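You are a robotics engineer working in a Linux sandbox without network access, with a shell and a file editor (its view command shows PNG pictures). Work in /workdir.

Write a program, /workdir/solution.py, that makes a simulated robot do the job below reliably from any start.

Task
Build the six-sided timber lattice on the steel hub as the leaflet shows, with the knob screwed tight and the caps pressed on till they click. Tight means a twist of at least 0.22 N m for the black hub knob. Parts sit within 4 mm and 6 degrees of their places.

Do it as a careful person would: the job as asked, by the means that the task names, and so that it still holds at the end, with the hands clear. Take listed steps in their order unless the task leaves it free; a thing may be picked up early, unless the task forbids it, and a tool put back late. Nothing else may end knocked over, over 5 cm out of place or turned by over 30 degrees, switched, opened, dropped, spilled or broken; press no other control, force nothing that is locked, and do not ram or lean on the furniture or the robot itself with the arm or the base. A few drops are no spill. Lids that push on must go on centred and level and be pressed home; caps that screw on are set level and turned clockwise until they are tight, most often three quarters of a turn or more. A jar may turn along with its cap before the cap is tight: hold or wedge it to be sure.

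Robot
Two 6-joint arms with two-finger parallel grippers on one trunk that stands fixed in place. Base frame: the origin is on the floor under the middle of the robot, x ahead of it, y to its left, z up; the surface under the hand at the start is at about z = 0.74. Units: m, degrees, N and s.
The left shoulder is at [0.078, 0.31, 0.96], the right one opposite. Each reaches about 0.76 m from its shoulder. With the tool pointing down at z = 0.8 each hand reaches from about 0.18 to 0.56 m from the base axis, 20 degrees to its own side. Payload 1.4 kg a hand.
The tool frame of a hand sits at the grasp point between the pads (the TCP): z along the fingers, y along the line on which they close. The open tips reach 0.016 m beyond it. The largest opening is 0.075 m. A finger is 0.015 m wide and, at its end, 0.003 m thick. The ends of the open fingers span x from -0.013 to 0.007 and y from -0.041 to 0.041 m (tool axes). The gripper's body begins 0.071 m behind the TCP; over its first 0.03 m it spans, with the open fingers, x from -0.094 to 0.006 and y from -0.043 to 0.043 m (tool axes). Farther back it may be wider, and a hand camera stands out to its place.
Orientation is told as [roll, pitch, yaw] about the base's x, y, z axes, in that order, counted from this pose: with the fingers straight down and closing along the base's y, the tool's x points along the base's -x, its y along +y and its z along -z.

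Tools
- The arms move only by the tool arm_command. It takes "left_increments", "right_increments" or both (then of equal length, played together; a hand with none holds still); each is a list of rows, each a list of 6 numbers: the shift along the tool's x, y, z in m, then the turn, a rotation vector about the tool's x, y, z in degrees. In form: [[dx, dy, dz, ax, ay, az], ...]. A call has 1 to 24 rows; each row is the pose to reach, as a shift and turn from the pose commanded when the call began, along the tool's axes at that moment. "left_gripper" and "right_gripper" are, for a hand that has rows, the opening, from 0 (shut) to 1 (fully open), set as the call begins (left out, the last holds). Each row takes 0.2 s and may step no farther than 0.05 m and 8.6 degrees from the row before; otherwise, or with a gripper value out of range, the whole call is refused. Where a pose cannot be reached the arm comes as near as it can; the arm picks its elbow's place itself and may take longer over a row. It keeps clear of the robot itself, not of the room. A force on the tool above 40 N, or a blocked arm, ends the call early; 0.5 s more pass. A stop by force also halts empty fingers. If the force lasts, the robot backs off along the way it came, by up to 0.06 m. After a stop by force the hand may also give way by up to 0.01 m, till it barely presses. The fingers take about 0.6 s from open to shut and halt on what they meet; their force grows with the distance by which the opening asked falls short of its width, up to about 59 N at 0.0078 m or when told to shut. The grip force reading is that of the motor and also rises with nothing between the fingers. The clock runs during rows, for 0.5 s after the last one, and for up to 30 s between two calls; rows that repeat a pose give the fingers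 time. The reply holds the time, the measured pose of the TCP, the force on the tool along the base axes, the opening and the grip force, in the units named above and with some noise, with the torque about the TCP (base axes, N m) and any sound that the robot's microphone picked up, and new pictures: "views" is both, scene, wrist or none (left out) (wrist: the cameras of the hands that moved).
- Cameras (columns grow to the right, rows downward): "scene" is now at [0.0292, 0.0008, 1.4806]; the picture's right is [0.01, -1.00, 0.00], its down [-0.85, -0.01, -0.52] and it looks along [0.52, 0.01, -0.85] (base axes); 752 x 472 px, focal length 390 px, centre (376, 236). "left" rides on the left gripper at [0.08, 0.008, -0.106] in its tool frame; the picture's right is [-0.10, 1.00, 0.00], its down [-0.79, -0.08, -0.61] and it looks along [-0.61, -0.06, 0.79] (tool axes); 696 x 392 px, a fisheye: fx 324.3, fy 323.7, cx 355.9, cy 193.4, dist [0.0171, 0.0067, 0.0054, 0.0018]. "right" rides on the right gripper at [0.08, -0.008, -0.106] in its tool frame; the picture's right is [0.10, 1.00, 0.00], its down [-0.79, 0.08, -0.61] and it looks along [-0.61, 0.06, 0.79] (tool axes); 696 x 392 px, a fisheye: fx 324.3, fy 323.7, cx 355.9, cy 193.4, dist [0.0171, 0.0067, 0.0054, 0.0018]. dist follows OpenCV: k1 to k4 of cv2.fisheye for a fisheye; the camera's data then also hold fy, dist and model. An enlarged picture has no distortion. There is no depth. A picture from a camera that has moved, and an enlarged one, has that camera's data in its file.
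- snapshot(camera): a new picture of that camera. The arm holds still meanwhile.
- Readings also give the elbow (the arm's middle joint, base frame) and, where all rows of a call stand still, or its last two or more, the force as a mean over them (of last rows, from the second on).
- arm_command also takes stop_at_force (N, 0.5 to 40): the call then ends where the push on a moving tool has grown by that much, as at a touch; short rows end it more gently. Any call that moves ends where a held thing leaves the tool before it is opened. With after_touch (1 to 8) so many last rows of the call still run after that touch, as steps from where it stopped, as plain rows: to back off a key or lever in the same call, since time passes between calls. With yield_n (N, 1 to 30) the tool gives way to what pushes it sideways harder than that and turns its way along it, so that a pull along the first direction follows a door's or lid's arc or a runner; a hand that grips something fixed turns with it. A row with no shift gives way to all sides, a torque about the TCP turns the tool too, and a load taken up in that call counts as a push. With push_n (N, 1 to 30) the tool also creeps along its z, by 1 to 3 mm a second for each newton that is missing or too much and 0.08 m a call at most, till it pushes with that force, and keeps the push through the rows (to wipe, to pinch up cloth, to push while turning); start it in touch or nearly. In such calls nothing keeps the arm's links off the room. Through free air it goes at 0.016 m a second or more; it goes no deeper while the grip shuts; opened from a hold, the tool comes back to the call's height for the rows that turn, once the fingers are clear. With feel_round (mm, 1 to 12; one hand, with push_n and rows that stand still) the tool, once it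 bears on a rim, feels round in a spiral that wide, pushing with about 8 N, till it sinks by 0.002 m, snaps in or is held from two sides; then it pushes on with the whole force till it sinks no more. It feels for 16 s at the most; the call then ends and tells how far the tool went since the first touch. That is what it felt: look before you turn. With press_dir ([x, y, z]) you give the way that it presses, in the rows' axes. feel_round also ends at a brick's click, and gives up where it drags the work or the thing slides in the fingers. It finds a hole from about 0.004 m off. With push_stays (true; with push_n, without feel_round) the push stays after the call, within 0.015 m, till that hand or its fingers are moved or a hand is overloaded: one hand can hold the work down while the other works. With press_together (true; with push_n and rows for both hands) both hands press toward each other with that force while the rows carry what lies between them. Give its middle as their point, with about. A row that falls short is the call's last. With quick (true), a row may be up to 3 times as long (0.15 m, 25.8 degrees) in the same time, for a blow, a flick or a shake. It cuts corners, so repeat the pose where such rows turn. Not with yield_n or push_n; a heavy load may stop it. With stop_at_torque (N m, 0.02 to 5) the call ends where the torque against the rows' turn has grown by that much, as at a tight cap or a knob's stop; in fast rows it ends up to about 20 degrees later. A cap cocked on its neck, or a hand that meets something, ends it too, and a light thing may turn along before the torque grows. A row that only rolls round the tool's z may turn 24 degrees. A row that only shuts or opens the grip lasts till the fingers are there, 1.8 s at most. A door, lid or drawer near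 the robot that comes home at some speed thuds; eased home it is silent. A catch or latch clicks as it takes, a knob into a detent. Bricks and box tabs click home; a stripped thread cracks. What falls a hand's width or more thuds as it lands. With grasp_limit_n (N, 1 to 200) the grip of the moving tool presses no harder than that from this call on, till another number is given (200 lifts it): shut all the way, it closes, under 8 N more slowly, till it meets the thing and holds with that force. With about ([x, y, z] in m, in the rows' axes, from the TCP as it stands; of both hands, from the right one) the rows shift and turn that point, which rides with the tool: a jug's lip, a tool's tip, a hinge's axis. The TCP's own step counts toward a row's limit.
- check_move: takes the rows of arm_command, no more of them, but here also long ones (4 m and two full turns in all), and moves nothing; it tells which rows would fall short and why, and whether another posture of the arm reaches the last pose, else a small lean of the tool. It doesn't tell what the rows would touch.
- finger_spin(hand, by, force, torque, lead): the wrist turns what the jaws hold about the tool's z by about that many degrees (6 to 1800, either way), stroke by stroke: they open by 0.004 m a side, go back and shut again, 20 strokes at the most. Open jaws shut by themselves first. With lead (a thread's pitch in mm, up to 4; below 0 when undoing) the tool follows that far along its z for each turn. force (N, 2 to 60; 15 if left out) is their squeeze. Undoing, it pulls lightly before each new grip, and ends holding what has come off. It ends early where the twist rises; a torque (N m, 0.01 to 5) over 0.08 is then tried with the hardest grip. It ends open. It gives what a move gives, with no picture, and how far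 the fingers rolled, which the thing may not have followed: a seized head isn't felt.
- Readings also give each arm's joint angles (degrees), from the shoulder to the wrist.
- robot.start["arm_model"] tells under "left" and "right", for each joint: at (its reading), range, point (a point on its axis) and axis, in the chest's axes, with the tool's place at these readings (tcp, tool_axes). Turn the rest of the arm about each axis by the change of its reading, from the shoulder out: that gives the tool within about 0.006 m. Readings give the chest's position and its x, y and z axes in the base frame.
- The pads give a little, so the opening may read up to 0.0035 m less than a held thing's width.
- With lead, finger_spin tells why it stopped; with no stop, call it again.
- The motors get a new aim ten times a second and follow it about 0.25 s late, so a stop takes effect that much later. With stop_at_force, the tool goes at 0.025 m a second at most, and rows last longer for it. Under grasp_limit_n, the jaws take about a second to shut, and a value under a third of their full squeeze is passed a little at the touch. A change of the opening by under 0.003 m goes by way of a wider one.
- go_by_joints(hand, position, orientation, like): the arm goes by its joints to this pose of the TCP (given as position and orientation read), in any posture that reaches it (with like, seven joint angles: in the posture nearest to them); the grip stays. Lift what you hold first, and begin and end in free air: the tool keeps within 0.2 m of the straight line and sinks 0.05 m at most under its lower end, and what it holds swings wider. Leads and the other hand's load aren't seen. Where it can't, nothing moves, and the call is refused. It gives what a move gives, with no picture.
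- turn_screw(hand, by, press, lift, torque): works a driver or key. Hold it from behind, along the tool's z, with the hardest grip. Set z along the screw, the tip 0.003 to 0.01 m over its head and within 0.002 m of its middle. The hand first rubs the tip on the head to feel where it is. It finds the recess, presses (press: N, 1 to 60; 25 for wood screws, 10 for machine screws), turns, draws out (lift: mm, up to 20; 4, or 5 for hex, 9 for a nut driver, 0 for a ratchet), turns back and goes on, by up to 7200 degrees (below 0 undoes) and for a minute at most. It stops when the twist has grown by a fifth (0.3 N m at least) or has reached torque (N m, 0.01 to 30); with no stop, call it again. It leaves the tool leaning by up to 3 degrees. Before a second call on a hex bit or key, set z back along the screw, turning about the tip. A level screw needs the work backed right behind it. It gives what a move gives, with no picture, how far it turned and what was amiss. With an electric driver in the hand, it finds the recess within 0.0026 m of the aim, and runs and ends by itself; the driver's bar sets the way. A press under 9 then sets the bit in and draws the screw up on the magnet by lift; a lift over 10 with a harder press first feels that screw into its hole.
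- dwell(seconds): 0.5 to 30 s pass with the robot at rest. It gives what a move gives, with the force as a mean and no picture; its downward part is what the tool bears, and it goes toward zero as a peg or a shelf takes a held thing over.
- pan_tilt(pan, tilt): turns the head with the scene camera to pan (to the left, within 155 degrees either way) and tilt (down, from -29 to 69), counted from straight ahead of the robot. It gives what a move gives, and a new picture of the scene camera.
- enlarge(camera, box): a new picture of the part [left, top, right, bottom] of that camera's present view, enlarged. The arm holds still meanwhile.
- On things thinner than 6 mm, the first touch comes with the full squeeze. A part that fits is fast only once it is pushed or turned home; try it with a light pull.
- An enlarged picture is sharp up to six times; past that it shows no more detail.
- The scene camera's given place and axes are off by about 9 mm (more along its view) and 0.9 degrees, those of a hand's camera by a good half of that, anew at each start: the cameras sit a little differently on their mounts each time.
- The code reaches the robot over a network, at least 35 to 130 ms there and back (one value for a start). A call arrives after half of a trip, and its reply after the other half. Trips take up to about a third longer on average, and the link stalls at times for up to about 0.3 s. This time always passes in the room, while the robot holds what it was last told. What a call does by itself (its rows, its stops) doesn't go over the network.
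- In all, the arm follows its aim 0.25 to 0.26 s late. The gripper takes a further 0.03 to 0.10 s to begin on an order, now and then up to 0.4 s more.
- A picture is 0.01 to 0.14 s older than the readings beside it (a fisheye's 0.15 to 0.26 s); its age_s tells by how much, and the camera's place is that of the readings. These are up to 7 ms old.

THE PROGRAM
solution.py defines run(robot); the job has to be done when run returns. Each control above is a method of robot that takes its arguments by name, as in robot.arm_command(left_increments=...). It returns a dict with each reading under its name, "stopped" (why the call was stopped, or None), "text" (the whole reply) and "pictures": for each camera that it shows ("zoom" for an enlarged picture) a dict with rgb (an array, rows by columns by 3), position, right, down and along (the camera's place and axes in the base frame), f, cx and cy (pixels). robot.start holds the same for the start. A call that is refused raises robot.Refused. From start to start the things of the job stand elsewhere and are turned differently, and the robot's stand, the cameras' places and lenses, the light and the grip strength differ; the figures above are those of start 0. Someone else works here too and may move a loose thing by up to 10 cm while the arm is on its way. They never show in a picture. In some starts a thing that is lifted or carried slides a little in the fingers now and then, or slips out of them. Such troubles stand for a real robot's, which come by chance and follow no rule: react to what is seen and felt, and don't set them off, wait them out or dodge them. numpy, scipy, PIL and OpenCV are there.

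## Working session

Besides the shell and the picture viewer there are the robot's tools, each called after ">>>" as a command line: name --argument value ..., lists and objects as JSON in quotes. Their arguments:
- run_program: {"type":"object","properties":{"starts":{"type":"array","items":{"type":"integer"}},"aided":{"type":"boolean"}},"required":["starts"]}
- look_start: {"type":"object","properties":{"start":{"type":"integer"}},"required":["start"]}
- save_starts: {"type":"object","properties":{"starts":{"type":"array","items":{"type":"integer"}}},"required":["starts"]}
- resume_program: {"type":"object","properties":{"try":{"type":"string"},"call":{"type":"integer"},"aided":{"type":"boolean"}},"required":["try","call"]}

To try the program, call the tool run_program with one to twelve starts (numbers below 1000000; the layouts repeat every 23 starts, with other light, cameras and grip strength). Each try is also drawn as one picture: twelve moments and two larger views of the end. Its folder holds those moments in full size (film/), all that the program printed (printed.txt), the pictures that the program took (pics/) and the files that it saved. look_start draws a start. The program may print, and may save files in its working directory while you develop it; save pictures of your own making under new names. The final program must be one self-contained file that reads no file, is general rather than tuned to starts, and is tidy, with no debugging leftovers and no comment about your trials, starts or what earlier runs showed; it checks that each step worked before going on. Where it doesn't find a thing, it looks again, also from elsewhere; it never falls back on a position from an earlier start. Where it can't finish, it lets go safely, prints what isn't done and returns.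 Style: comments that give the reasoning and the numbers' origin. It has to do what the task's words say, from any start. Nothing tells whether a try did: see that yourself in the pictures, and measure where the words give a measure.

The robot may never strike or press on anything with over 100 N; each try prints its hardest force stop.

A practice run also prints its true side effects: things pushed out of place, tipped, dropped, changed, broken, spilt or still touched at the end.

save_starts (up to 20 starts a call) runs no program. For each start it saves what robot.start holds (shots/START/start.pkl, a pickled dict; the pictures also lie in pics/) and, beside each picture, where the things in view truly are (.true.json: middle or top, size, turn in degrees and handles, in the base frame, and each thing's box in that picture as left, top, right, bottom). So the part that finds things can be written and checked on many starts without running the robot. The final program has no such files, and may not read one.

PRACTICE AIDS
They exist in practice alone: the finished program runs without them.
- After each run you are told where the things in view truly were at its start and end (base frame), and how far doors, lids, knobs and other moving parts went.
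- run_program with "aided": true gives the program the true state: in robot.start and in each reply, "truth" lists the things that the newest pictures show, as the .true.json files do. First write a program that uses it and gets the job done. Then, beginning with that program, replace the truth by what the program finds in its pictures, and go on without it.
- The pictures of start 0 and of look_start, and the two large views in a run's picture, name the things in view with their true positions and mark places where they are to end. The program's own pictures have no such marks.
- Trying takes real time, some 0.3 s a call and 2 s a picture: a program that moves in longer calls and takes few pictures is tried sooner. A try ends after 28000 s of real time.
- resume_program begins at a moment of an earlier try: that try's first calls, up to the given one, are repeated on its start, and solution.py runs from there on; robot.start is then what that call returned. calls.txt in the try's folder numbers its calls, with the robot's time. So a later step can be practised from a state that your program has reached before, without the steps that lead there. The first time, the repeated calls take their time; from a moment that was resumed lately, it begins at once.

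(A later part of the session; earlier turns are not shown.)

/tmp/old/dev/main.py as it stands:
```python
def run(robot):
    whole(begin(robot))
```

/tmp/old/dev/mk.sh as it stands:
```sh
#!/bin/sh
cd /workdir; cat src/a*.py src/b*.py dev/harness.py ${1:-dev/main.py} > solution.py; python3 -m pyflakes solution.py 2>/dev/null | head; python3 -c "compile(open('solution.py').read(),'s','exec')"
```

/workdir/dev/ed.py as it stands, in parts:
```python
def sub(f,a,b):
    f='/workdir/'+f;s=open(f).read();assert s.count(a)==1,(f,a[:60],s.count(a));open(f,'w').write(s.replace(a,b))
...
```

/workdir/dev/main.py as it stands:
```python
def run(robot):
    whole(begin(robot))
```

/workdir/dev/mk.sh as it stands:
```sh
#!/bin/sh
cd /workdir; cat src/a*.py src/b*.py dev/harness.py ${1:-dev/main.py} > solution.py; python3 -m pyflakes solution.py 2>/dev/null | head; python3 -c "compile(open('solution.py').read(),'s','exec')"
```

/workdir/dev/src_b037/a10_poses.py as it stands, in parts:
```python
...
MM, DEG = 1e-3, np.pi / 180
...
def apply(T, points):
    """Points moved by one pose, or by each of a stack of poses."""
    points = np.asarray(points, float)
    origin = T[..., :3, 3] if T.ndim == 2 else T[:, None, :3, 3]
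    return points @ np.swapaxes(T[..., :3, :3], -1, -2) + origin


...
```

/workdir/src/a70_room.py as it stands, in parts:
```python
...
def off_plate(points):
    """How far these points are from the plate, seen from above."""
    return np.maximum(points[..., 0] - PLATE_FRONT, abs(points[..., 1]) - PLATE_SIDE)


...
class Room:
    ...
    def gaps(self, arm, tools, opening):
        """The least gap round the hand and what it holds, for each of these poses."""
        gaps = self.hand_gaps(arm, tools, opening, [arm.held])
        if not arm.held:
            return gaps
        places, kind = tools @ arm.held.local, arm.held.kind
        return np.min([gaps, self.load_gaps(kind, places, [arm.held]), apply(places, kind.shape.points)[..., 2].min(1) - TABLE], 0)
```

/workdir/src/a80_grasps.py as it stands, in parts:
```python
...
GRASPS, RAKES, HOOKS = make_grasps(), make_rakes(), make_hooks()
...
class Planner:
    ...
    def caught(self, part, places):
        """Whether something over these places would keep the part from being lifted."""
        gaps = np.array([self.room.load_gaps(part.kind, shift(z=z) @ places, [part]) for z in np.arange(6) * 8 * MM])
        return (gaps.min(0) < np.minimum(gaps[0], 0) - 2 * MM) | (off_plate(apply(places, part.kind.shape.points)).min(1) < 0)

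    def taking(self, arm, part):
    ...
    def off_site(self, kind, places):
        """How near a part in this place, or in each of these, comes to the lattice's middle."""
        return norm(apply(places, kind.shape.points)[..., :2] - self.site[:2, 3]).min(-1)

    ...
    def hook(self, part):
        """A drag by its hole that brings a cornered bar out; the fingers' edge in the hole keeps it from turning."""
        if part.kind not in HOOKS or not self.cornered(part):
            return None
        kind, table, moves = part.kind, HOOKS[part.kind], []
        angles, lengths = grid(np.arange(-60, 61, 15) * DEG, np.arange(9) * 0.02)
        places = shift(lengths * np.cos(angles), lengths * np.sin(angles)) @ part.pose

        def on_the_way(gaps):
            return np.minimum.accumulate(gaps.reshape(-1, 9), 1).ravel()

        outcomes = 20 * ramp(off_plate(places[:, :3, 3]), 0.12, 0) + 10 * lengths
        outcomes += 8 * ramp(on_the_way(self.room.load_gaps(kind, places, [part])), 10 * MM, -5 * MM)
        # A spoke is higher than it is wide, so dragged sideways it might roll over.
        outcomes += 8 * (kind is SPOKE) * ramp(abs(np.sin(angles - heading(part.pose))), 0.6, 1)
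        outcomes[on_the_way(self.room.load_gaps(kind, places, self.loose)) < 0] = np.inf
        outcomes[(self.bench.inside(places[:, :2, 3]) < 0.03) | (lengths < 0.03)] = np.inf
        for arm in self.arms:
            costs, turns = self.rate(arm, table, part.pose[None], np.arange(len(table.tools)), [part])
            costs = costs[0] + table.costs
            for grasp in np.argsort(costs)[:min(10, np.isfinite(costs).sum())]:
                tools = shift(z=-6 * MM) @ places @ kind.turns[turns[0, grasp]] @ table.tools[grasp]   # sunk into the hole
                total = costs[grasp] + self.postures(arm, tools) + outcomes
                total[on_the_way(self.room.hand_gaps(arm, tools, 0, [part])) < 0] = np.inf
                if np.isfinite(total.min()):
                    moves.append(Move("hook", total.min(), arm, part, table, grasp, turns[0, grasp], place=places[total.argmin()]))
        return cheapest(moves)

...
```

```bash
cd /workdir; export PYTHONPATH=$PYTHONPATH:dev; python3 - <<'E'
from ed import *
f='src/a80_grasps.py'
sub(f,'''        return (gaps.min(0) < np.minimum(gaps[0], 0) - 2 * MM) | (off_plate(apply(places, part.kind.shape.points)).min(1) < 0)
''','''        under_plate = off_plate(apply(places, part.kind.shape.points)).min(1) < 0
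        return (gaps.min(0) < np.minimum(gaps[0], 0) - 2 * MM) | under_plate & (part.kind in HOOKS)
''')
sub(f,'''0.12, 0) + 10 * lengths
''','''0.12, 0) + 10 * lengths
        outcomes += self.EXTRA_MOVE * (self.off_site(kind, places) < self.CLEARING)
''')
E
cd dev; export PYTHONPATH=$PYTHONPATH:. OMP_NUM_THREADS=1; (F=.11,.14 timeout 200 python3 t_rand.py 200 202 212 216 217 218 219 > /tmp/r1.txt 2>&1 &) ; F=.11,.14 timeout 200 python3 t_rand.py $(seq 220 226) > /tmp/r2.txt 2>&1; sleep 5; cat /tmp/r1.txt /tmp/r2.txt | cut -c1-260
```

```text
R200 [37  4] 24 t1+13/2 sL>2 cL>1 cL>1 hL>0 sL0 sR1 sR1 sL0 sL1 sL1 kR1 lR0 lR2 lR2/36 lR0 lR0 lRHK1 lL8/36 cL1 cL1 cL2 cL2 cL2 cL3/36
R202 [37 10] 23 t1+8/1 lR~0 lL>3 hL>0 sL1 sL0 sL0 sL1 sL1 sL3/36 kR1 lL0 lR1 lR1 lR2 lR2/36 lRHK1 lR11/36 cL1 cL1 cL1 cL1 cL2 cL2
R212 [37 -4] 26 t1+17/3 kR>1 lRHK7 lR>2 cL>1 cL>1 cL>1 hR>0 sL0 sL0 sL1 sL1 sL1 sL1 kR0 lR0 lR1 lR1 lR0 lR0 lR2 cL1 cL1 cL1 cL1 cL3/36 !!cap r0.24 a-101 n[0, 0]
R216 [38 -4] 24 t1+10/1 lR>1 lRHK7 lR>2 lR>2 hL>0 sR1 sL0 sL1 sL2/36 sL4/36 sL4 kR2 lR0 lR1 lR2 lR0 lR0 lR2 cL1 cR1 cL1 cR2 cL2 cL2
R217 [37 -4] 25 t1+11/1 lR>2 lR>2 lR>2 lR>2 hL>0 sL1 sL1 sL1 sL1 sL2/36 sL2 kR4 lR0 lR0 lR1 lR0 lR1 lLHK2 lL0 cL1 cL1 cL1 cL2 cL3/36 cL3/36
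R218 [37  4] 24 t1+11/1 lL>2 lR>4 lL>3 hL>0 sL0 sL0 sL0 sL0 sL1 sL>8/36 sL1 kR1 lL0 lR1 lR1 lL0 lR0 lR0 cL1 cL1 cL1 cL1 cL1 cL2
R219 [37  6] 26 t1+13/2 kR>1 lL>2 lL>2 hL>0 sL0 sL0 sL1 sL2 sL>3 sL1 sL>8/36 sL1 kR1 lL0 lR0 lR0 lL0 lR1 lRHK1 lR2 cL1 cL1 cL1 cL1 cL2 cL5
R220 [37 10] 25 t1+16/2 lL>2 lL>4 lL>6 cL>2 cL>1 hL>0 sL1 sL0 sL0 sL0 sL0 sL2 kR1 lL0 lR0 lR1 lL0 lL1 lL1 cL1 cL1 cL1 cL2 cL2 cL4/36
R221 [37 10] 24 t1+12/1 lL>2 hL>0 sL0 sL1 sL0 sL1 sL>6 sL0 sL>8/36 sL0 kR2 lL0 lR1 lR2/36 lR0 lR0 lRHK2 lL1 cL1 cL1 cL1 cL1 cL1 cL2
R222 [37  6] 24 t1+11/1 lR>3 lL>3 lL>3 lR>6/36 hL>0 sL0 sL2 sL0 sL0 sL0 sL1 kR1 lR0 lR0 lL1 lL0 lR1 lR1 cL1 cL1 cL1 cL1 cL2 cL2
R223 [37  8] 24 t1+12/1 lL>3 lR>3 lR>4 cL>1 hL>0 sL0 sL0 sL0 sL1 sL1 sL1 kL1 lL0 lR1 lR2/36 lR0 lR1 lL2 cL1 cL1 cL1 cL1 cL1 cL2
R224 [37 -2] 26 t1+12/1 lR>2 lRHK7 lR>3 lR>2 lR>3 hL>0 sR2/36 sL0 sL0 sL1 sL2 sL>6 sL1 kR0 lR0 lR0 lR2 lR0 lR1 lR1 cL1 cL1 cL1 cL1 cL3/36 cL3/36
R225 [37  8] 25 t1+12/1 lL>1 lL>1 lR>3 lR>1 hL>0 sL0 sL0 sL1 sL1 sL2 sL>12/60 sL1 kR1 lL0 lR2/36 lR8 lL0 lR0 lR1 cL1 cL1 cL2 cL2 cL2 cL2
R226 [38  2] 24 t1+14/2 kL>1 lR>3 lL>3 hL>0 sL0 sL1 sL1 sL2/36 sL3 sL8 kL0 lL0 lR0 lR0 lR1 lR1 lR2/36 cL1 cL1 cL2 cL2 cL2 cL>8/46 cR1
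```

```bash
cd /workdir; sh dev/mk.sh; cp -r src dev/src_b042; awk 'length>135{print FILENAME": "FNR}' src/*.py
```

```text
(no output)
```

>>> run_program --starts '[35,36,37,38,39,40,41,42,43,44,45,58]'

```text
start 35: the program ran to its end; ended at 2017 s after 890 calls; force stops 0; side effects: none; picture: runs/042_start35/film.png
truly, at the start (base frame, m): steel hub middle [0.464, -0.047, 0.76], turned -72.0 degrees; dark spoke middle [0.175, 0.352, 0.77], turned 97.0 degrees; dark spoke middle [0.523, 0.467, 0.77], turned -76.0 degrees; dark spoke middle [0.29, 0.346, 0.77], turned -63.0 degrees; dark spoke middle [0.385, 0.477, 0.77], turned -24.0 degrees; dark spoke middle [0.556, 0.096, 0.77], turned -92.0 degrees; dark spoke middle [0.607, 0.329, 0.77], turned -64.0 degrees; pale lath middle [0.179, -0.347, 0.745], turned -93.0 degrees; pale lath middle [0.272, -0.302, 0.745], turned -90.0 degrees; pale lath middle [0.302, -0.009, 0.745], turned -97.0 degrees; pale lath middle [0.435, -0.378, 0.745], turned -98.0 degrees; pale lath middle [0.359, -0.313, 0.745], turned -86.0 degrees; pale lath middle [0.483, -0.193, 0.745], turned 169.0 degrees; orange pin cap middle [0.279, 0.478, 0.748], turned 30.0 degrees; orange pin cap middle [0.29, 0.223, 0.748], turned 161.0 degrees; orange pin cap middle [0.338, 0.18, 0.748], turned 10.0 degrees
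truly, at the end (base frame, m): steel hub middle [0.361, -0.06, 0.761], turned -82.0 degrees; dark spoke middle [0.447, -0.094, 0.77], turned -21.0 degrees; dark spoke middle [0.347, 0.032, 0.77], turned 100.0 degrees; dark spoke middle [0.289, -0.118, 0.77], turned -141.0 degrees; dark spoke middle [0.433, -0.001, 0.77], turned 40.0 degrees; dark spoke middle [0.375, -0.152, 0.77], turned -81.0 degrees; dark spoke middle [0.274, -0.026, 0.77], turned 159.0 degrees; pale lath middle [0.315, -0.177, 0.785], turned 159.0 degrees; pale lath middle [0.485, -0.04, 0.785], turned -81.0 degrees; pale lath middle [0.439, -0.157, 0.773], turned -141.0 degrees; pale lath middle [0.282, 0.038, 0.785], turned -141.0 degrees; pale lath middle [0.406, 0.058, 0.774], turned -21.0 degrees; pale lath middle [0.237, -0.078, 0.774], turned -81.0 degrees; orange pin cap middle [0.338, 0.083, 0.799], turned -37.0 degrees; orange pin cap middle [0.496, -0.112, 0.799], turned 156.0 degrees; orange pin cap middle [0.382, -0.203, 0.799], turned -26.0 degrees
Setback: there is no room beside a spoke.
Setback: the left arm fell short.
Setback: the left arm fell short.
Setback: the left arm fell short.
Setback: the left arm fell short.
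Setback: the left arm fell short.
Setback: a spoke isn't where it was.
Setback: the left arm fell short.
calls 890 t 2017.1 cpu 127 MB 255 seated 19 skews [1.8 1.8 1.2 1.0 1.1 1.4] []

start 36: the program ran to its end; ended at 1444 s after 691 calls; force stops 0; side effects: none; picture: runs/042_start36/film.png
truly, at the start (base frame, m): steel hub middle [0.263, 0.107, 0.76], turned -61.0 degrees; dark spoke middle [0.452, 0.21, 0.77], turned -125.0 degrees; dark spoke middle [0.347, 0.379, 0.77], turned 84.0 degrees; dark spoke middle [0.379, 0.626, 0.77], turned -162.0 degrees; dark spoke middle [0.579, 0.654, 0.77], turned -174.0 degrees; dark spoke middle [0.223, 0.292, 0.77], turned -79.0 degrees; dark spoke middle [0.536, 0.465, 0.77], turned -28.0 degrees; pale lath middle [0.19, -0.236, 0.745], turned -82.0 degrees; pale lath middle [0.441, 0.051, 0.745], turned -48.0 degrees; pale lath middle [0.268, -0.102, 0.745], turned -87.0 degrees; pale lath middle [0.34, -0.117, 0.745], turned -86.0 degrees; pale lath middle [0.597, -0.268, 0.745], turned 169.0 degrees; pale lath middle [0.569, -0.141, 0.745], turned -122.0 degrees; orange pin cap middle [0.252, 0.593, 0.748], turned -166.0 degrees; orange pin cap middle [0.32, 0.731, 0.748], turned -36.0 degrees; orange pin cap middle [0.659, 0.531, 0.748], turned 161.0 degrees
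truly, at the end (base frame, m): steel hub middle [0.364, -0.037, 0.761], turned -81.0 degrees; dark spoke middle [0.277, -0.004, 0.77], turned 160.0 degrees; dark spoke middle [0.436, 0.022, 0.77], turned 40.0 degrees; dark spoke middle [0.292, -0.096, 0.77], turned -140.0 degrees; dark spoke middle [0.349, 0.055, 0.77], turned 100.0 degrees; dark spoke middle [0.379, -0.129, 0.77], turned -81.0 degrees; dark spoke middle [0.451, -0.07, 0.77], turned -21.0 degrees; pale lath middle [0.24, -0.058, 0.785], turned 100.0 degrees; pale lath middle [0.408, 0.081, 0.785], turned -21.0 degrees; pale lath middle [0.285, 0.06, 0.773], turned -141.0 degrees; pale lath middle [0.32, -0.154, 0.774], turned 159.0 degrees; pale lath middle [0.444, -0.134, 0.784], turned -141.0 degrees; pale lath middle [0.488, -0.017, 0.774], turned -81.0 degrees; orange pin cap middle [0.252, -0.129, 0.799], turned 68.0 degrees; orange pin cap middle [0.387, -0.18, 0.799], turned -148.0 degrees; orange pin cap middle [0.5, -0.088, 0.799], turned 109.0 degrees
calls 691 t 1443.9 cpu 87 MB 288 seated 19 skews [0.8 1.3 1.1 1.6 1.0 1.0] []

start 37: the program ran to its end; ended at 1596 s after 755 calls; force stops 0; side effects: none; picture: runs/042_start37/film.png
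truly, at the start (base frame, m): steel hub middle [0.645, -0.165, 0.76], turned 11.0 degrees; dark spoke middle [0.342, 0.37, 0.77], turned -100.0 degrees; dark spoke middle [0.432, 0.161, 0.77], turned 29.0 degrees; dark spoke middle [0.499, 0.481, 0.77], turned -169.0 degrees; dark spoke middle [0.501, -0.034, 0.77], turned -169.0 degrees; dark spoke middle [0.666, 0.345, 0.77], turned -76.0 degrees; dark spoke middle [0.679, 0.037, 0.77], turned -135.0 degrees; pale lath middle [0.367, -0.301, 0.745], turned -118.0 degrees; pale lath middle [0.371, -0.015, 0.745], turned -82.0 degrees; pale lath middle [0.47, -0.292, 0.745], turned -93.0 degrees; pale lath middle [0.543, -0.295, 0.745], turned -94.0 degrees; pale lath middle [0.543, -0.461, 0.745], turned -8.0 degrees; pale lath middle [0.782, -0.371, 0.745], turned -135.0 degrees; orange pin cap middle [0.754, 0.399, 0.748], turned -47.0 degrees; orange pin cap middle [0.569, 0.268, 0.748], turned -11.0 degrees; orange pin cap middle [0.54, 0.092, 0.748], turned 27.0 degrees
truly, at the end (base frame, m): steel hub middle [0.419, 0.013, 0.761], turned 17.0 degrees; dark spoke middle [0.439, 0.103, 0.77], turned 78.0 degrees; dark spoke middle [0.398, -0.078, 0.77], turned -102.0 degrees; dark spoke middle [0.351, 0.076, 0.77], turned 138.0 degrees; dark spoke middle [0.33, -0.015, 0.77], turned -162.0 degrees; dark spoke middle [0.508, 0.041, 0.77], turned 18.0 degrees; dark spoke middle [0.487, -0.051, 0.77], turned -42.0 degrees; pale lath middle [0.297, 0.039, 0.774], turned -102.0 degrees; pale lath middle [0.503, 0.106, 0.773], turned -42.0 degrees; pale lath middle [0.334, -0.08, 0.785], turned 138.0 degrees; pale lath middle [0.456, -0.107, 0.774], turned -163.0 degrees; pale lath middle [0.381, 0.132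, 0.785], turned 17.0 degrees; pale lath middle [0.541, -0.014, 0.785], turned -102.0 degrees; orange pin cap middle [0.526, -0.086, 0.799], turned -98.0 degrees; orange pin cap middle [0.387, -0.129, 0.799], turned -55.0 degrees; orange pin cap middle [0.45, 0.154, 0.799], turned 44.0 degrees
calls 755 t 1596.1 cpu 102 MB 337 seated 19 skews [1.4 1.2 0.9 1.5 1.0 0.9] []

start 38: the program ran to its end; ended at 1466 s after 702 calls; force stops 0; side effects: none; picture: runs/042_start38/film.png
truly, at the start (base frame, m): steel hub middle [0.48, -0.006, 0.76], turned 174.0 degrees; dark spoke middle [0.327, 0.06, 0.77], turned 130.0 degrees; dark spoke middle [0.38, 0.289, 0.77], turned 91.0 degrees; dark spoke middle [0.457, 0.458, 0.77], turned 1.0 degrees; dark spoke middle [0.518, 0.137, 0.77], turned -133.0 degrees; dark spoke middle [0.356, 0.536, 0.77], turned -18.0 degrees; dark spoke middle [0.632, 0.341, 0.77], turned 110.0 degrees; pale lath middle [0.356, -0.117, 0.745], turned -14.0 degrees; pale lath middle [0.386, -0.472, 0.745], turned -20.0 degrees; pale lath middle [0.396, -0.266, 0.745], turned -96.0 degrees; pale lath middle [0.523, -0.371, 0.745], turned -16.0 degrees; pale lath middle [0.657, -0.135, 0.745], turned -81.0 degrees; pale lath middle [0.558, -0.204, 0.745], turned 60.0 degrees; orange pin cap middle [0.555, 0.531, 0.748], turned 163.0 degrees; orange pin cap middle [0.562, 0.389, 0.748], turned -40.0 degrees; orange pin cap middle [0.333, 0.375, 0.748], turned -43.0 degrees
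truly, at the end (base frame, m): steel hub middle [0.375, 0.047, 0.761], turned -161.0 degrees; dark spoke middle [0.357, -0.044, 0.77], turned -100.0 degrees; dark spoke middle [0.392, 0.138, 0.77], turned 80.0 degrees; dark spoke middle [0.445, -0.013, 0.77], turned -40.0 degrees; dark spoke middle [0.305, 0.108, 0.77], turned 139.0 degrees; dark spoke middle [0.463, 0.078, 0.77], turned 20.0 degrees; dark spoke middle [0.287, 0.017, 0.77], turned -160.0 degrees; pale lath middle [0.456, 0.143, 0.785], turned 140.0 degrees; pale lath middle [0.333, 0.166, 0.774], turned 19.0 degrees; pale lath middle [0.293, -0.048, 0.773], turned 139.0 degrees; pale lath middle [0.251, 0.071, 0.785], turned 79.0 degrees; pale lath middle [0.417, -0.071, 0.785], turned -160.0 degrees; pale lath middle [0.498, 0.025, 0.774], turned 79.0 degrees; orange pin cap middle [0.485, -0.047, 0.799], turned 106.0 degrees; orange pin cap middle [0.348, -0.095, 0.799], turned -112.0 degrees; orange pin cap middle [0.401, 0.19, 0.799], turned -85.0 degrees
Setback: a lath isn't where it was.
calls 702 t 1466.3 cpu 90 MB 253 seated 19 skews [1.0 0.7 1.0 1.2 1.2 1.4] []

start 39: the program ran to its end; ended at 1403 s after 673 calls; force stops 0; side effects: none; picture: runs/042_start39/film.png
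truly, at the start (base frame, m): steel hub middle [0.459, -0.034, 0.76], turned 8.0 degrees; dark spoke middle [0.392, 0.31, 0.77], turned -118.0 degrees; dark spoke middle [0.47, 0.481, 0.77], turned -41.0 degrees; dark spoke middle [0.65, 0.441, 0.77], turned 2.0 degrees; dark spoke middle [0.445, 0.083, 0.77], turned 16.0 degrees; dark spoke middle [0.491, 0.287, 0.77], turned -113.0 degrees; dark spoke middle [0.582, 0.148, 0.77], turned -93.0 degrees; pale lath middle [0.318, -0.093, 0.745], turned 92.0 degrees; pale lath middle [0.332, -0.289, 0.745], turned -90.0 degrees; pale lath middle [0.271, -0.309, 0.745], turned 93.0 degrees; pale lath middle [0.444, -0.271, 0.745], turned -82.0 degrees; pale lath middle [0.659, -0.21, 0.745], turned -89.0 degrees; pale lath middle [0.55, -0.203, 0.745], turned -99.0 degrees; orange pin cap middle [0.307, 0.233, 0.748], turned 46.0 degrees; orange pin cap middle [0.374, 0.49, 0.748], turned 129.0 degrees; orange pin cap middle [0.535, 0.155, 0.748], turned -42.0 degrees
truly, at the end (base frame, m): steel hub middle [0.375, 0.005, 0.761], turned -13.0 degrees; dark spoke middle [0.347, 0.094, 0.77], turned 108.0 degrees; dark spoke middle [0.437, 0.074, 0.77], turned 48.0 degrees; dark spoke middle [0.402, -0.083, 0.77], turned -72.0 degrees; dark spoke middle [0.311, -0.063, 0.77], turned -132.0 degrees; dark spoke middle [0.284, 0.026, 0.77], turned 168.0 degrees; dark spoke middle [0.465, -0.015, 0.77], turned -12.0 degrees; pale lath middle [0.255, -0.032, 0.785], turned 107.0 degrees; pale lath middle [0.347, -0.117, 0.773], turned 168.0 degrees; pale lath middle [0.494, 0.043, 0.774], turned 108.0 degrees; pale lath middle [0.282, 0.09, 0.774], turned 48.0 degrees; pale lath middle [0.402, 0.128, 0.785], turned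 168.0 degrees; pale lath middle [0.467, -0.08, 0.785], turned -133.0 degrees; orange pin cap middle [0.233, 0.036, 0.799], turned -12.0 degrees; orange pin cap middle [0.331, 0.143, 0.799], turned 86.0 degrees; orange pin cap middle [0.472, 0.113, 0.799], turned -39.0 degrees
Setback: the left arm was stopped: stopped in row 1 (left hand): the held thing left the tool; the commanded pose is now the measured one.
calls 673 t 1402.7 cpu 89 MB 249 seated 19 skews [1.1 1.6 1.4 1.6 1.3 1.4] []

start 40: the program ran to its end; ended at 1335 s after 657 calls; force stops 0; side effects: none; picture: runs/042_start40/film.png
truly, at the start (base frame, m): steel hub middle [0.475, -0.07, 0.76], turned 147.0 degrees; dark spoke middle [0.201, 0.261, 0.77], turned -86.0 degrees; dark spoke middle [0.315, 0.143, 0.77], turned 12.0 degrees; dark spoke middle [0.312, 0.309, 0.77], turned -86.0 degrees; dark spoke middle [0.261, 0.287, 0.77], turned -83.0 degrees; dark spoke middle [0.29, 0.467, 0.77], turned 88.0 degrees; dark spoke middle [0.661, 0.285, 0.77], turned -5.0 degrees; pale lath middle [0.196, -0.38, 0.745], turned -80.0 degrees; pale lath middle [0.262, -0.303, 0.745], turned -93.0 degrees; pale lath middle [0.333, -0.566, 0.745], turned 170.0 degrees; pale lath middle [0.291, -0.152, 0.745], turned 5.0 degrees; pale lath middle [0.385, -0.299, 0.745], turned -133.0 degrees; pale lath middle [0.554, -0.368, 0.745], turned -87.0 degrees; orange pin cap middle [0.436, 0.311, 0.748], turned 73.0 degrees; orange pin cap middle [0.199, 0.366, 0.748], turned -119.0 degrees; orange pin cap middle [0.511, 0.158, 0.748], turned -103.0 degrees
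truly, at the end (base frame, m): steel hub middle [0.371, -0.013, 0.761], turned 169.0 degrees; dark spoke middle [0.279, 0.003, 0.77], turned 171.0 degrees; dark spoke middle [0.311, -0.084, 0.77], turned -129.0 degrees; dark spoke middle [0.338, 0.075, 0.77], turned 111.0 degrees; dark spoke middle [0.43, 0.059, 0.77], turned 51.0 degrees; dark spoke middle [0.462, -0.028, 0.77], turned -9.0 degrees; dark spoke middle [0.403, -0.099, 0.77], turned -69.0 degrees; pale lath middle [0.488, 0.032, 0.785], turned -69.0 degrees; pale lath middle [0.35, -0.136, 0.785], turned 171.0 degrees; pale lath middle [0.253, -0.056, 0.774], turned -70.0 degrees; pale lath middle [0.468, -0.091, 0.774], turned 51.0 degrees; pale lath middle [0.274, 0.067, 0.785], turned -129.0 degrees; pale lath middle [0.391, 0.111, 0.774], turned -9.0 degrees; orange pin cap middle [0.278, -0.124, 0.799], turned 2.0 degrees; orange pin cap middle [0.32, 0.123, 0.799], turned -115.0 degrees; orange pin cap middle [0.514, -0.035, 0.799], turned -145.0 degrees
calls 657 t 1334.9 cpu 82 MB 252 seated 19 skews [1.7 1.6 1.7 1.3 1.5 1.8] []

start 41: the program ran to its end; ended at 261 s after 127 calls; force stops 0; side effects: none; picture: runs/042_start41/film.png
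truly, at the start (base frame, m): steel hub middle [0.608, -0.14, 0.76], turned -74.0 degrees; dark spoke middle [0.434, 0.169, 0.77], turned -2.0 degrees; dark spoke middle [0.701, 0.26, 0.77], turned -111.0 degrees; dark spoke middle [0.489, 0.526, 0.77], turned 128.0 degrees; dark spoke middle [0.355, 0.384, 0.77], turned 77.0 degrees; dark spoke middle [0.53, 0.24, 0.77], turned -10.0 degrees; dark spoke middle [0.713, 0.5, 0.77], turned 123.0 degrees; pale lath middle [0.424, -0.216, 0.745], turned -86.0 degrees; pale lath middle [0.394, -0.358, 0.745], turned 177.0 degrees; pale lath middle [0.402, 0.087, 0.745], turned 12.0 degrees; pale lath middle [0.439, -0.03, 0.745], turned 149.0 degrees; pale lath middle [0.579, -0.348, 0.745], turned 138.0 degrees; pale lath middle [0.637, 0.016, 0.745], turned 140.0 degrees; orange pin cap middle [0.418, 0.346, 0.748], turned 107.0 degrees; orange pin cap middle [0.397, 0.258, 0.748], turned -59.0 degrees; orange pin cap middle [0.629, 0.51, 0.748], turned 91.0 degrees
truly, at the end (base frame, m): steel hub middle [0.422, 0.043, 0.76], turned -40.0 degrees; dark spoke middle [0.434, 0.169, 0.77], turned -2.0 degrees; dark spoke middle [0.701, 0.26, 0.77], turned -111.0 degrees; dark spoke middle [0.489, 0.526, 0.77], turned 128.0 degrees; dark spoke middle [0.355, 0.384, 0.77], turned 77.0 degrees; dark spoke middle [0.53, 0.24, 0.77], turned -10.0 degrees; dark spoke middle [0.713, 0.5, 0.77], turned 123.0 degrees; pale lath middle [0.453, -0.2, 0.745], turned 159.0 degrees; pale lath middle [0.394, -0.358, 0.745], turned 177.0 degrees; pale lath middle [0.547, 0.363, 0.745], turned 49.0 degrees; pale lath middle [0.421, -0.427, 0.745], turned 172.0 degrees; pale lath middle [0.579, -0.348, 0.745], turned 138.0 degrees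; pale lath middle [0.346, -0.227, 0.745], turned 115.0 degrees; orange pin cap middle [0.418, 0.346, 0.748], turned 107.0 degrees; orange pin cap middle [0.397, 0.258, 0.748], turned -59.0 degrees; orange pin cap middle [0.629, 0.51, 0.748], turned 91.0 degrees
Setback: the right arm was stopped: stopped in row 10 (right hand): the held thing left the tool; the commanded pose is now the measured one.
Setback: the right arm fell short.
Setback: a joint of the right arm is at its end.
Setback: a joint of the right arm is at its end.
Setback: a joint of the right arm is at its end.
Setback: a joint of the right arm is at its end.
Setback: a joint of the right arm is at its end.
Setback: a joint of the right arm is at its end.
calls 127 t 260.6 cpu 22 MB 262 seated 0 skews [] ["the knob isn't tight", "a spoke of step 2 isn't mounted", "a spoke of step 2 isn't mounted"]

start 42: the program ran to its end; ended at 1369 s after 646 calls; force stops 0; side effects: none; picture: runs/042_start42/film.png
truly, at the start (base frame, m): steel hub middle [0.511, 0.013, 0.76], turned -15.0 degrees; dark spoke middle [0.339, 0.259, 0.77], turned -85.0 degrees; dark spoke middle [0.333, 0.049, 0.77], turned 104.0 degrees; dark spoke middle [0.469, 0.162, 0.77], turned 100.0 degrees; dark spoke middle [0.73, 0.333, 0.77], turned 51.0 degrees; dark spoke middle [0.416, 0.468, 0.77], turned -47.0 degrees; dark spoke middle [0.581, 0.169, 0.77], turned -18.0 degrees; pale lath middle [0.497, -0.559, 0.745], turned -155.0 degrees; pale lath middle [0.501, -0.113, 0.745], turned 161.0 degrees; pale lath middle [0.397, -0.354, 0.745], turned -89.0 degrees; pale lath middle [0.537, -0.454, 0.745], turned 1.0 degrees; pale lath middle [0.349, -0.214, 0.745], turned -11.0 degrees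; pale lath middle [0.595, -0.263, 0.745], turned 113.0 degrees; orange pin cap middle [0.413, 0.314, 0.748], turned -113.0 degrees; orange pin cap middle [0.374, 0.378, 0.748], turned -142.0 degrees; orange pin cap middle [0.518, 0.38, 0.748], turned -34.0 degrees
truly, at the end (base frame, m): steel hub middle [0.377, -0.004, 0.761], turned -22.0 degrees; dark spoke middle [0.45, 0.055, 0.77], turned 40.0 degrees; dark spoke middle [0.291, 0.03, 0.77], turned 159.0 degrees; dark spoke middle [0.363, 0.088, 0.77], turned 100.0 degrees; dark spoke middle [0.305, -0.062, 0.77], turned -141.0 degrees; dark spoke middle [0.392, -0.095, 0.77], turned -81.0 degrees; dark spoke middle [0.464, -0.037, 0.77], turned -20.0 degrees; pale lath middle [0.254, -0.023, 0.774], turned -81.0 degrees; pale lath middle [0.298, 0.094, 0.785], turned -141.0 degrees; pale lath middle [0.422, 0.114, 0.773], turned 159.0 degrees; pale lath middle [0.457, -0.101, 0.774], turned 40.0 degrees; pale lath middle [0.332, -0.121, 0.784], turned -21.0 degrees; pale lath middle [0.501, 0.016, 0.785], turned -81.0 degrees; orange pin cap middle [0.354, 0.139, 0.799], turned -133.0 degrees; orange pin cap middle [0.49, 0.088, 0.799], turned -179.0 degrees; orange pin cap middle [0.265, -0.095, 0.799], turned -115.0 degrees
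calls 646 t 1368.9 cpu 79 MB 258 seated 19 skews [1.4 1.2 1.1 1.1 1.3 1.4] []

start 43: the program ran to its end; ended at 1442 s after 672 calls; force stops 0; side effects: none; picture: runs/042_start43/film.png
truly, at the start (base frame, m): steel hub middle [0.293, 0.111, 0.76], turned 45.0 degrees; dark spoke middle [0.359, 0.432, 0.77], turned -90.0 degrees; dark spoke middle [0.64, 0.272, 0.77], turned -118.0 degrees; dark spoke middle [0.387, 0.271, 0.77], turned -175.0 degrees; dark spoke middle [0.463, 0.144, 0.77], turned 84.0 degrees; dark spoke middle [0.516, 0.423, 0.77], turned -87.0 degrees; dark spoke middle [0.487, 0.562, 0.77], turned 153.0 degrees; pale lath middle [0.402, -0.358, 0.745], turned -3.0 degrees; pale lath middle [0.391, -0.292, 0.745], turned 10.0 degrees; pale lath middle [0.359, -0.196, 0.745], turned 14.0 degrees; pale lath middle [0.515, -0.042, 0.745], turned -69.0 degrees; pale lath middle [0.747, -0.134, 0.745], turned -163.0 degrees; pale lath middle [0.643, 0.082, 0.745], turned -69.0 degrees; orange pin cap middle [0.389, 0.619, 0.748], turned -66.0 degrees; orange pin cap middle [0.424, 0.698, 0.748], turned 88.0 degrees; orange pin cap middle [0.337, 0.63, 0.748], turned 113.0 degrees
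truly, at the end (base frame, m): steel hub middle [0.377, 0.039, 0.761], turned 20.0 degrees; dark spoke middle [0.36, -0.053, 0.77], turned -100.0 degrees; dark spoke middle [0.394, 0.13, 0.77], turned 80.0 degrees; dark spoke middle [0.289, 0.008, 0.77], turned -160.0 degrees; dark spoke middle [0.464, 0.071, 0.77], turned 20.0 degrees; dark spoke middle [0.448, -0.021, 0.77], turned -40.0 degrees; dark spoke middle [0.306, 0.099, 0.77], turned 140.0 degrees; pale lath middle [0.253, 0.061, 0.773], turned 80.0 degrees; pale lath middle [0.295, -0.057, 0.785], turned -41.0 degrees; pale lath middle [0.419, -0.079, 0.774], turned 20.0 degrees; pale lath middle [0.458, 0.135, 0.774], turned -40.0 degrees; pale lath middle [0.334, 0.157, 0.785], turned -160.0 degrees; pale lath middle [0.5, 0.017, 0.785], turned -100.0 degrees; orange pin cap middle [0.35, -0.104, 0.799], turned -166.0 degrees; orange pin cap middle [0.513, 0.089, 0.799], turned 18.0 degrees; orange pin cap middle [0.403, 0.182, 0.799], turned 43.0 degrees
calls 672 t 1442.2 cpu 85 MB 255 seated 19 skews [ 0.6  0.1  0.7  0.1 -0.0  0.2] []

start 44: the program ran to its end; ended at 1383 s after 657 calls; force stops 0; side effects: none; picture: runs/042_start44/film.png
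truly, at the start (base frame, m): steel hub middle [0.336, -0.175, 0.76], turned -163.0 degrees; dark spoke middle [0.35, 0.262, 0.77], turned 51.0 degrees; dark spoke middle [0.484, 0.156, 0.77], turned 179.0 degrees; dark spoke middle [0.684, 0.196, 0.77], turned -83.0 degrees; dark spoke middle [0.433, 0.448, 0.77], turned -162.0 degrees; dark spoke middle [0.464, 0.001, 0.77], turned 52.0 degrees; dark spoke middle [0.566, 0.392, 0.77], turned 118.0 degrees; pale lath middle [0.371, -0.354, 0.745], turned 12.0 degrees; pale lath middle [0.668, -0.495, 0.745], turned 57.0 degrees; pale lath middle [0.371, -0.577, 0.745], turned -98.0 degrees; pale lath middle [0.49, -0.166, 0.745], turned -129.0 degrees; pale lath middle [0.422, -0.426, 0.745], turned 0.0 degrees; pale lath middle [0.555, -0.544, 0.745], turned -106.0 degrees; orange pin cap middle [0.604, 0.187, 0.748], turned -29.0 degrees; orange pin cap middle [0.528, 0.211, 0.748], turned -173.0 degrees; orange pin cap middle [0.457, 0.288, 0.748], turned 52.0 degrees
truly, at the end (base frame, m): steel hub middle [0.378, 0.045, 0.761], turned -162.0 degrees; dark spoke middle [0.466, 0.076, 0.77], turned 20.0 degrees; dark spoke middle [0.395, 0.136, 0.77], turned 80.0 degrees; dark spoke middle [0.36, -0.046, 0.77], turned -100.0 degrees; dark spoke middle [0.29, 0.014, 0.77], turned -160.0 degrees; dark spoke middle [0.448, -0.016, 0.77], turned -40.0 degrees; dark spoke middle [0.308, 0.106, 0.77], turned 140.0 degrees; pale lath middle [0.255, 0.068, 0.773], turned 80.0 degrees; pale lath middle [0.46, 0.141, 0.774], turned -40.0 degrees; pale lath middle [0.296, -0.05, 0.785], turned -41.0 degrees; pale lath middle [0.42, -0.074, 0.774], turned -161.0 degrees; pale lath middle [0.501, 0.022, 0.785],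 turned 80.0 degrees; pale lath middle [0.336, 0.163, 0.785], turned 19.0 degrees; orange pin cap middle [0.514, 0.094, 0.799], turned -71.0 degrees; orange pin cap middle [0.351, -0.097, 0.799], turned 160.0 degrees; orange pin cap middle [0.405, 0.187, 0.799], turned 40.0 degrees
calls 657 t 1382.6 cpu 91 MB 250 seated 19 skews [1.6 1.1 1.1 1.2 1.1 1.2] []

start 45: the program ran to its end; ended at 1399 s after 701 calls; force stops 0; side effects: none; picture: runs/042_start45/film.png
truly, at the start (base frame, m): steel hub middle [0.524, 0.046, 0.76], turned 95.0 degrees; dark spoke middle [0.336, 0.588, 0.77], turned 176.0 degrees; dark spoke middle [0.235, 0.271, 0.77], turned -144.0 degrees; dark spoke middle [0.389, 0.455, 0.77], turned -93.0 degrees; dark spoke middle [0.479, 0.248, 0.77], turned -85.0 degrees; dark spoke middle [0.271, 0.403, 0.77], turned -13.0 degrees; dark spoke middle [0.503, 0.7, 0.77], turned 163.0 degrees; pale lath middle [0.287, 0.131, 0.745], turned -24.0 degrees; pale lath middle [0.436, -0.292, 0.745], turned 95.0 degrees; pale lath middle [0.308, -0.152, 0.745], turned -73.0 degrees; pale lath middle [0.381, -0.132, 0.745], turned -92.0 degrees; pale lath middle [0.562, -0.171, 0.745], turned 38.0 degrees; pale lath middle [0.353, 0.02, 0.745], turned -175.0 degrees; orange pin cap middle [0.542, 0.533, 0.748], turned -147.0 degrees; orange pin cap middle [0.337, 0.334, 0.748], turned -132.0 degrees; orange pin cap middle [0.543, 0.459, 0.748], turned -80.0 degrees
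truly, at the end (base frame, m): steel hub middle [0.379, 0.004, 0.761], turned 98.0 degrees; dark spoke middle [0.366, 0.095, 0.77], turned 99.0 degrees; dark spoke middle [0.307, -0.055, 0.77], turned -140.0 degrees; dark spoke middle [0.293, 0.037, 0.77], turned 159.0 degrees; dark spoke middle [0.466, -0.03, 0.77], turned -21.0 degrees; dark spoke middle [0.394, -0.088, 0.77], turned -81.0 degrees; dark spoke middle [0.452, 0.062, 0.77], turned 39.0 degrees; pale lath middle [0.425, 0.121, 0.774], turned -21.0 degrees; pale lath middle [0.301, 0.101, 0.785], turned -141.0 degrees; pale lath middle [0.335, -0.114, 0.785], turned 159.0 degrees; pale lath middle [0.458, -0.093, 0.774], turned -141.0 degrees; pale lath middle [0.503, 0.023, 0.785], turned 99.0 degrees; pale lath middle [0.256, -0.016, 0.773], turned -81.0 degrees; orange pin cap middle [0.515, -0.048, 0.799], turned 131.0 degrees; orange pin cap middle [0.244, 0.055, 0.799], turned 176.0 degrees; orange pin cap middle [0.402, -0.14, 0.799], turned -132.0 degrees
calls 701 t 1399.4 cpu 84 MB 259 seated 19 skews [0.8 0.3 1.0 1.4 0.9 1.1] []

start 58: the program ran to its end; ended at 1869 s after 855 calls; force stops 0; side effects: none; picture: runs/042_start58/film.png
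truly, at the start (base frame, m): steel hub middle [0.464, -0.047, 0.76], turned -72.0 degrees; dark spoke middle [0.175, 0.352, 0.77], turned 97.0 degrees; dark spoke middle [0.523, 0.467, 0.77], turned -76.0 degrees; dark spoke middle [0.29, 0.346, 0.77], turned -63.0 degrees; dark spoke middle [0.385, 0.477, 0.77], turned -24.0 degrees; dark spoke middle [0.556, 0.096, 0.77], turned -92.0 degrees; dark spoke middle [0.607, 0.329, 0.77], turned -64.0 degrees; pale lath middle [0.179, -0.347, 0.745], turned -93.0 degrees; pale lath middle [0.272, -0.302, 0.745], turned -90.0 degrees; pale lath middle [0.302, -0.009, 0.745], turned -97.0 degrees; pale lath middle [0.435, -0.378, 0.745], turned -98.0 degrees; pale lath middle [0.359, -0.313, 0.745], turned -86.0 degrees; pale lath middle [0.483, -0.193, 0.745], turned 169.0 degrees; orange pin cap middle [0.279, 0.478, 0.748], turned 30.0 degrees; orange pin cap middle [0.29, 0.223, 0.748], turned 161.0 degrees; orange pin cap middle [0.338, 0.18, 0.748], turned 10.0 degrees
truly, at the end (base frame, m): steel hub middle [0.37, -0.021, 0.761], turned -81.0 degrees; dark spoke middle [0.354, 0.071, 0.77], turned 100.0 degrees; dark spoke middle [0.283, 0.012, 0.77], turned 160.0 degrees; dark spoke middle [0.441, 0.038, 0.77], turned 40.0 degrees; dark spoke middle [0.384, -0.113, 0.77], turned -81.0 degrees; dark spoke middle [0.297, -0.08, 0.77], turned -141.0 degrees; dark spoke middle [0.457, -0.054, 0.77], turned -20.0 degrees; pale lath middle [0.493, 0.0, 0.785], turned 99.0 degrees; pale lath middle [0.413, 0.096, 0.774], turned -20.0 degrees; pale lath middle [0.246, -0.042, 0.774], turned -81.0 degrees; pale lath middle [0.325, -0.139, 0.785], turned 159.0 degrees; pale lath middle [0.449, -0.118, 0.773],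 turned 39.0 degrees; pale lath middle [0.289, 0.076, 0.785], turned -140.0 degrees; orange pin cap middle [0.345, 0.122, 0.799], turned -37.0 degrees; orange pin cap middle [0.505, -0.072, 0.799], turned 125.0 degrees; orange pin cap middle [0.257, -0.113, 0.799], turned -42.0 degrees
Setback: the lattice isn't where it was.
Setback: the fingers have missed a spoke.
Setback: the left arm fell short.
calls 855 t 1868.4 cpu 112 MB 263 seated 19 skews [1.4 1.5 1.0 0.6 0.5 0.8] []
```

```bash
cd /workdir; ls; wc -l src/*.py; grep -E "MOVE|SETBACK|RECOVER|ROUND|lose|identify|>" runs/042_start41/log.txt | head -80; cat runs/042_start41/printed.txt | tail -30
```

```text
dev
pics
runs
shots
solution.py
src
start0
    21 src/a00_head.py
   112 src/a10_poses.py
   283 src/a20_shapes.py
    50 src/a25_hand.py
   195 src/a30_pictures.py
   391 src/a40_belief.py
   164 src/a50_kinematics.py
    77 src/a60_bench.py
    89 src/a70_room.py
   591 src/a80_grasps.py
   157 src/a90_arm.py
   235 src/b10_eyes.py
   345 src/b20_job.py
   140 src/b30_job.py
  2850 total
[40] ROUND step 2 missing [] hub [ 612.7 -143.3   46.0] skews []
[40] MOVE carry lath 8 right to [ 424.2 -431.0] from [445.7 -33.0 740.0] lean 0 tilt 0 at [ 0.0  0.0 17.5] w 24 cost 5.1 t 63.7
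[54] MOVE carry lath 9 left to [ 352.7 -230.7] from [643.0  11.9 740.0] lean 0 tilt 46 at [ 7.9 -0.0 17.3] w 24 cost 6.7 t 100.8
[68] MOVE carry lath 11 left to [556.5 357.6] from [409.1  82.5 740.0] lean 0 tilt 12 at [-2.3  0.0 18.5] w 24 cost 5.0 t 137.9
[78] MOVE carry lath 12 right to [ 457.6 -204.2] from [ 428.7 -221.1  740.0] lean 0 tilt 0 at [ 0.0  0.0 17.5] w 24 cost 2.5 t 163.9
[91] MOVE carry hub 0 right to [427.1  40.0] from [ 612.9 -145.2  740.0] lean 0 tilt 36 at [-5.6  3.2 42.2] w 8 cost 1.4 t 200.2
[99]   > arm_command stopped in row 10 (right hand): the held thing left the tool; the commanded pose is now the measured one
[99] SETBACK the right arm was stopped: stopped in row 10 (right hand): the held thing left the tool; the commanded pose is now the measured one
[99] RECOVER hub held True op 0.0 at [452.2  61.1 771.5]
[100]   lose hub 0 [452.4  61.4 772.4]
[106]   identify scene hub True [430.0  38.5 740.0] [428.3  38.6 740.0   0.0   0.0  19.7]
[106] ROUND step 2 missing [] hub [428.3  38.6  19.7] skews []
[106] MOVE sweep lath 10 right to [ 397.8 -361.2] push knob [ 739.8 -144.5] -> [ 701.2 -145.9] from [ 397.8 -361.2  740.0] lean 0 tilt 0 at [60.0  0.0 17.5] w 24 cost 0.8 t 234.9
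[107]   > arm_command right hand out of reach, approached as far as the arm can: row 1 (row 1: joint 4 at its end (1 is at the shoulder); short by 0.019 m and 3.0 degrees)
[107] SETBACK the right arm fell short
[107] RECOVER lath held False op 36.0 at [ 397.8 -361.2  740.0]
[109] SETBACK a joint of the right arm is at its end
[109] RECOVER lath held False op 42.3 at [ 397.8 -361.2  740.0]
[111] SETBACK a joint of the right arm is at its end
[111] RECOVER lath held False op 48.0 at [ 397.8 -361.2  740.0]
[113] SETBACK a joint of the right arm is at its end
[113] RECOVER lath held False op 54.2 at [ 397.8 -361.2  740.0]
[115] SETBACK a joint of the right arm is at its end
[115] RECOVER lath held False op 60.0 at [ 397.8 -361.2  740.0]
[117] SETBACK a joint of the right arm is at its end
[117] RECOVER lath held False op 66.1 at [ 397.8 -361.2  740.0]
[119] SETBACK a joint of the right arm is at its end
[119] RECOVER lath held False op 72.4 at [ 397.8 -361.2  740.0]
[121] SETBACK a joint of the right arm is at its end
[121] RECOVER lath held False op 75.1 at [ 397.8 -361.2  740.0]
[123] SETBACK a joint of the right arm is at its end
[123] RECOVER lath held False op 75.1 at [ 397.8 -361.2  740.0]
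[125] SETBACK a joint of the right arm is at its end
[125] RECOVER lath held False op 75.1 at [ 397.8 -361.2  740.0]
[127] SETBACK a joint of the right arm is at its end
Setback: the right arm was stopped: stopped in row 10 (right hand): the held thing left the tool; the commanded pose is now the measured one.
Setback: the right arm fell short.
Setback: a joint of the right arm is at its end.
Setback: a joint of the right arm is at its end.
Setback: a joint of the right arm is at its end.
Setback: a joint of the right arm is at its end.
Setback: a joint of the right arm is at its end.
Setback: a joint of the right arm is at its end.
calls 127 t 260.6 cpu 22 MB 262 seated 0 skews [] ["the knob isn't tight", "a spoke of step 2 isn't mounted", "a spoke of step 2 isn't mounted"]
```

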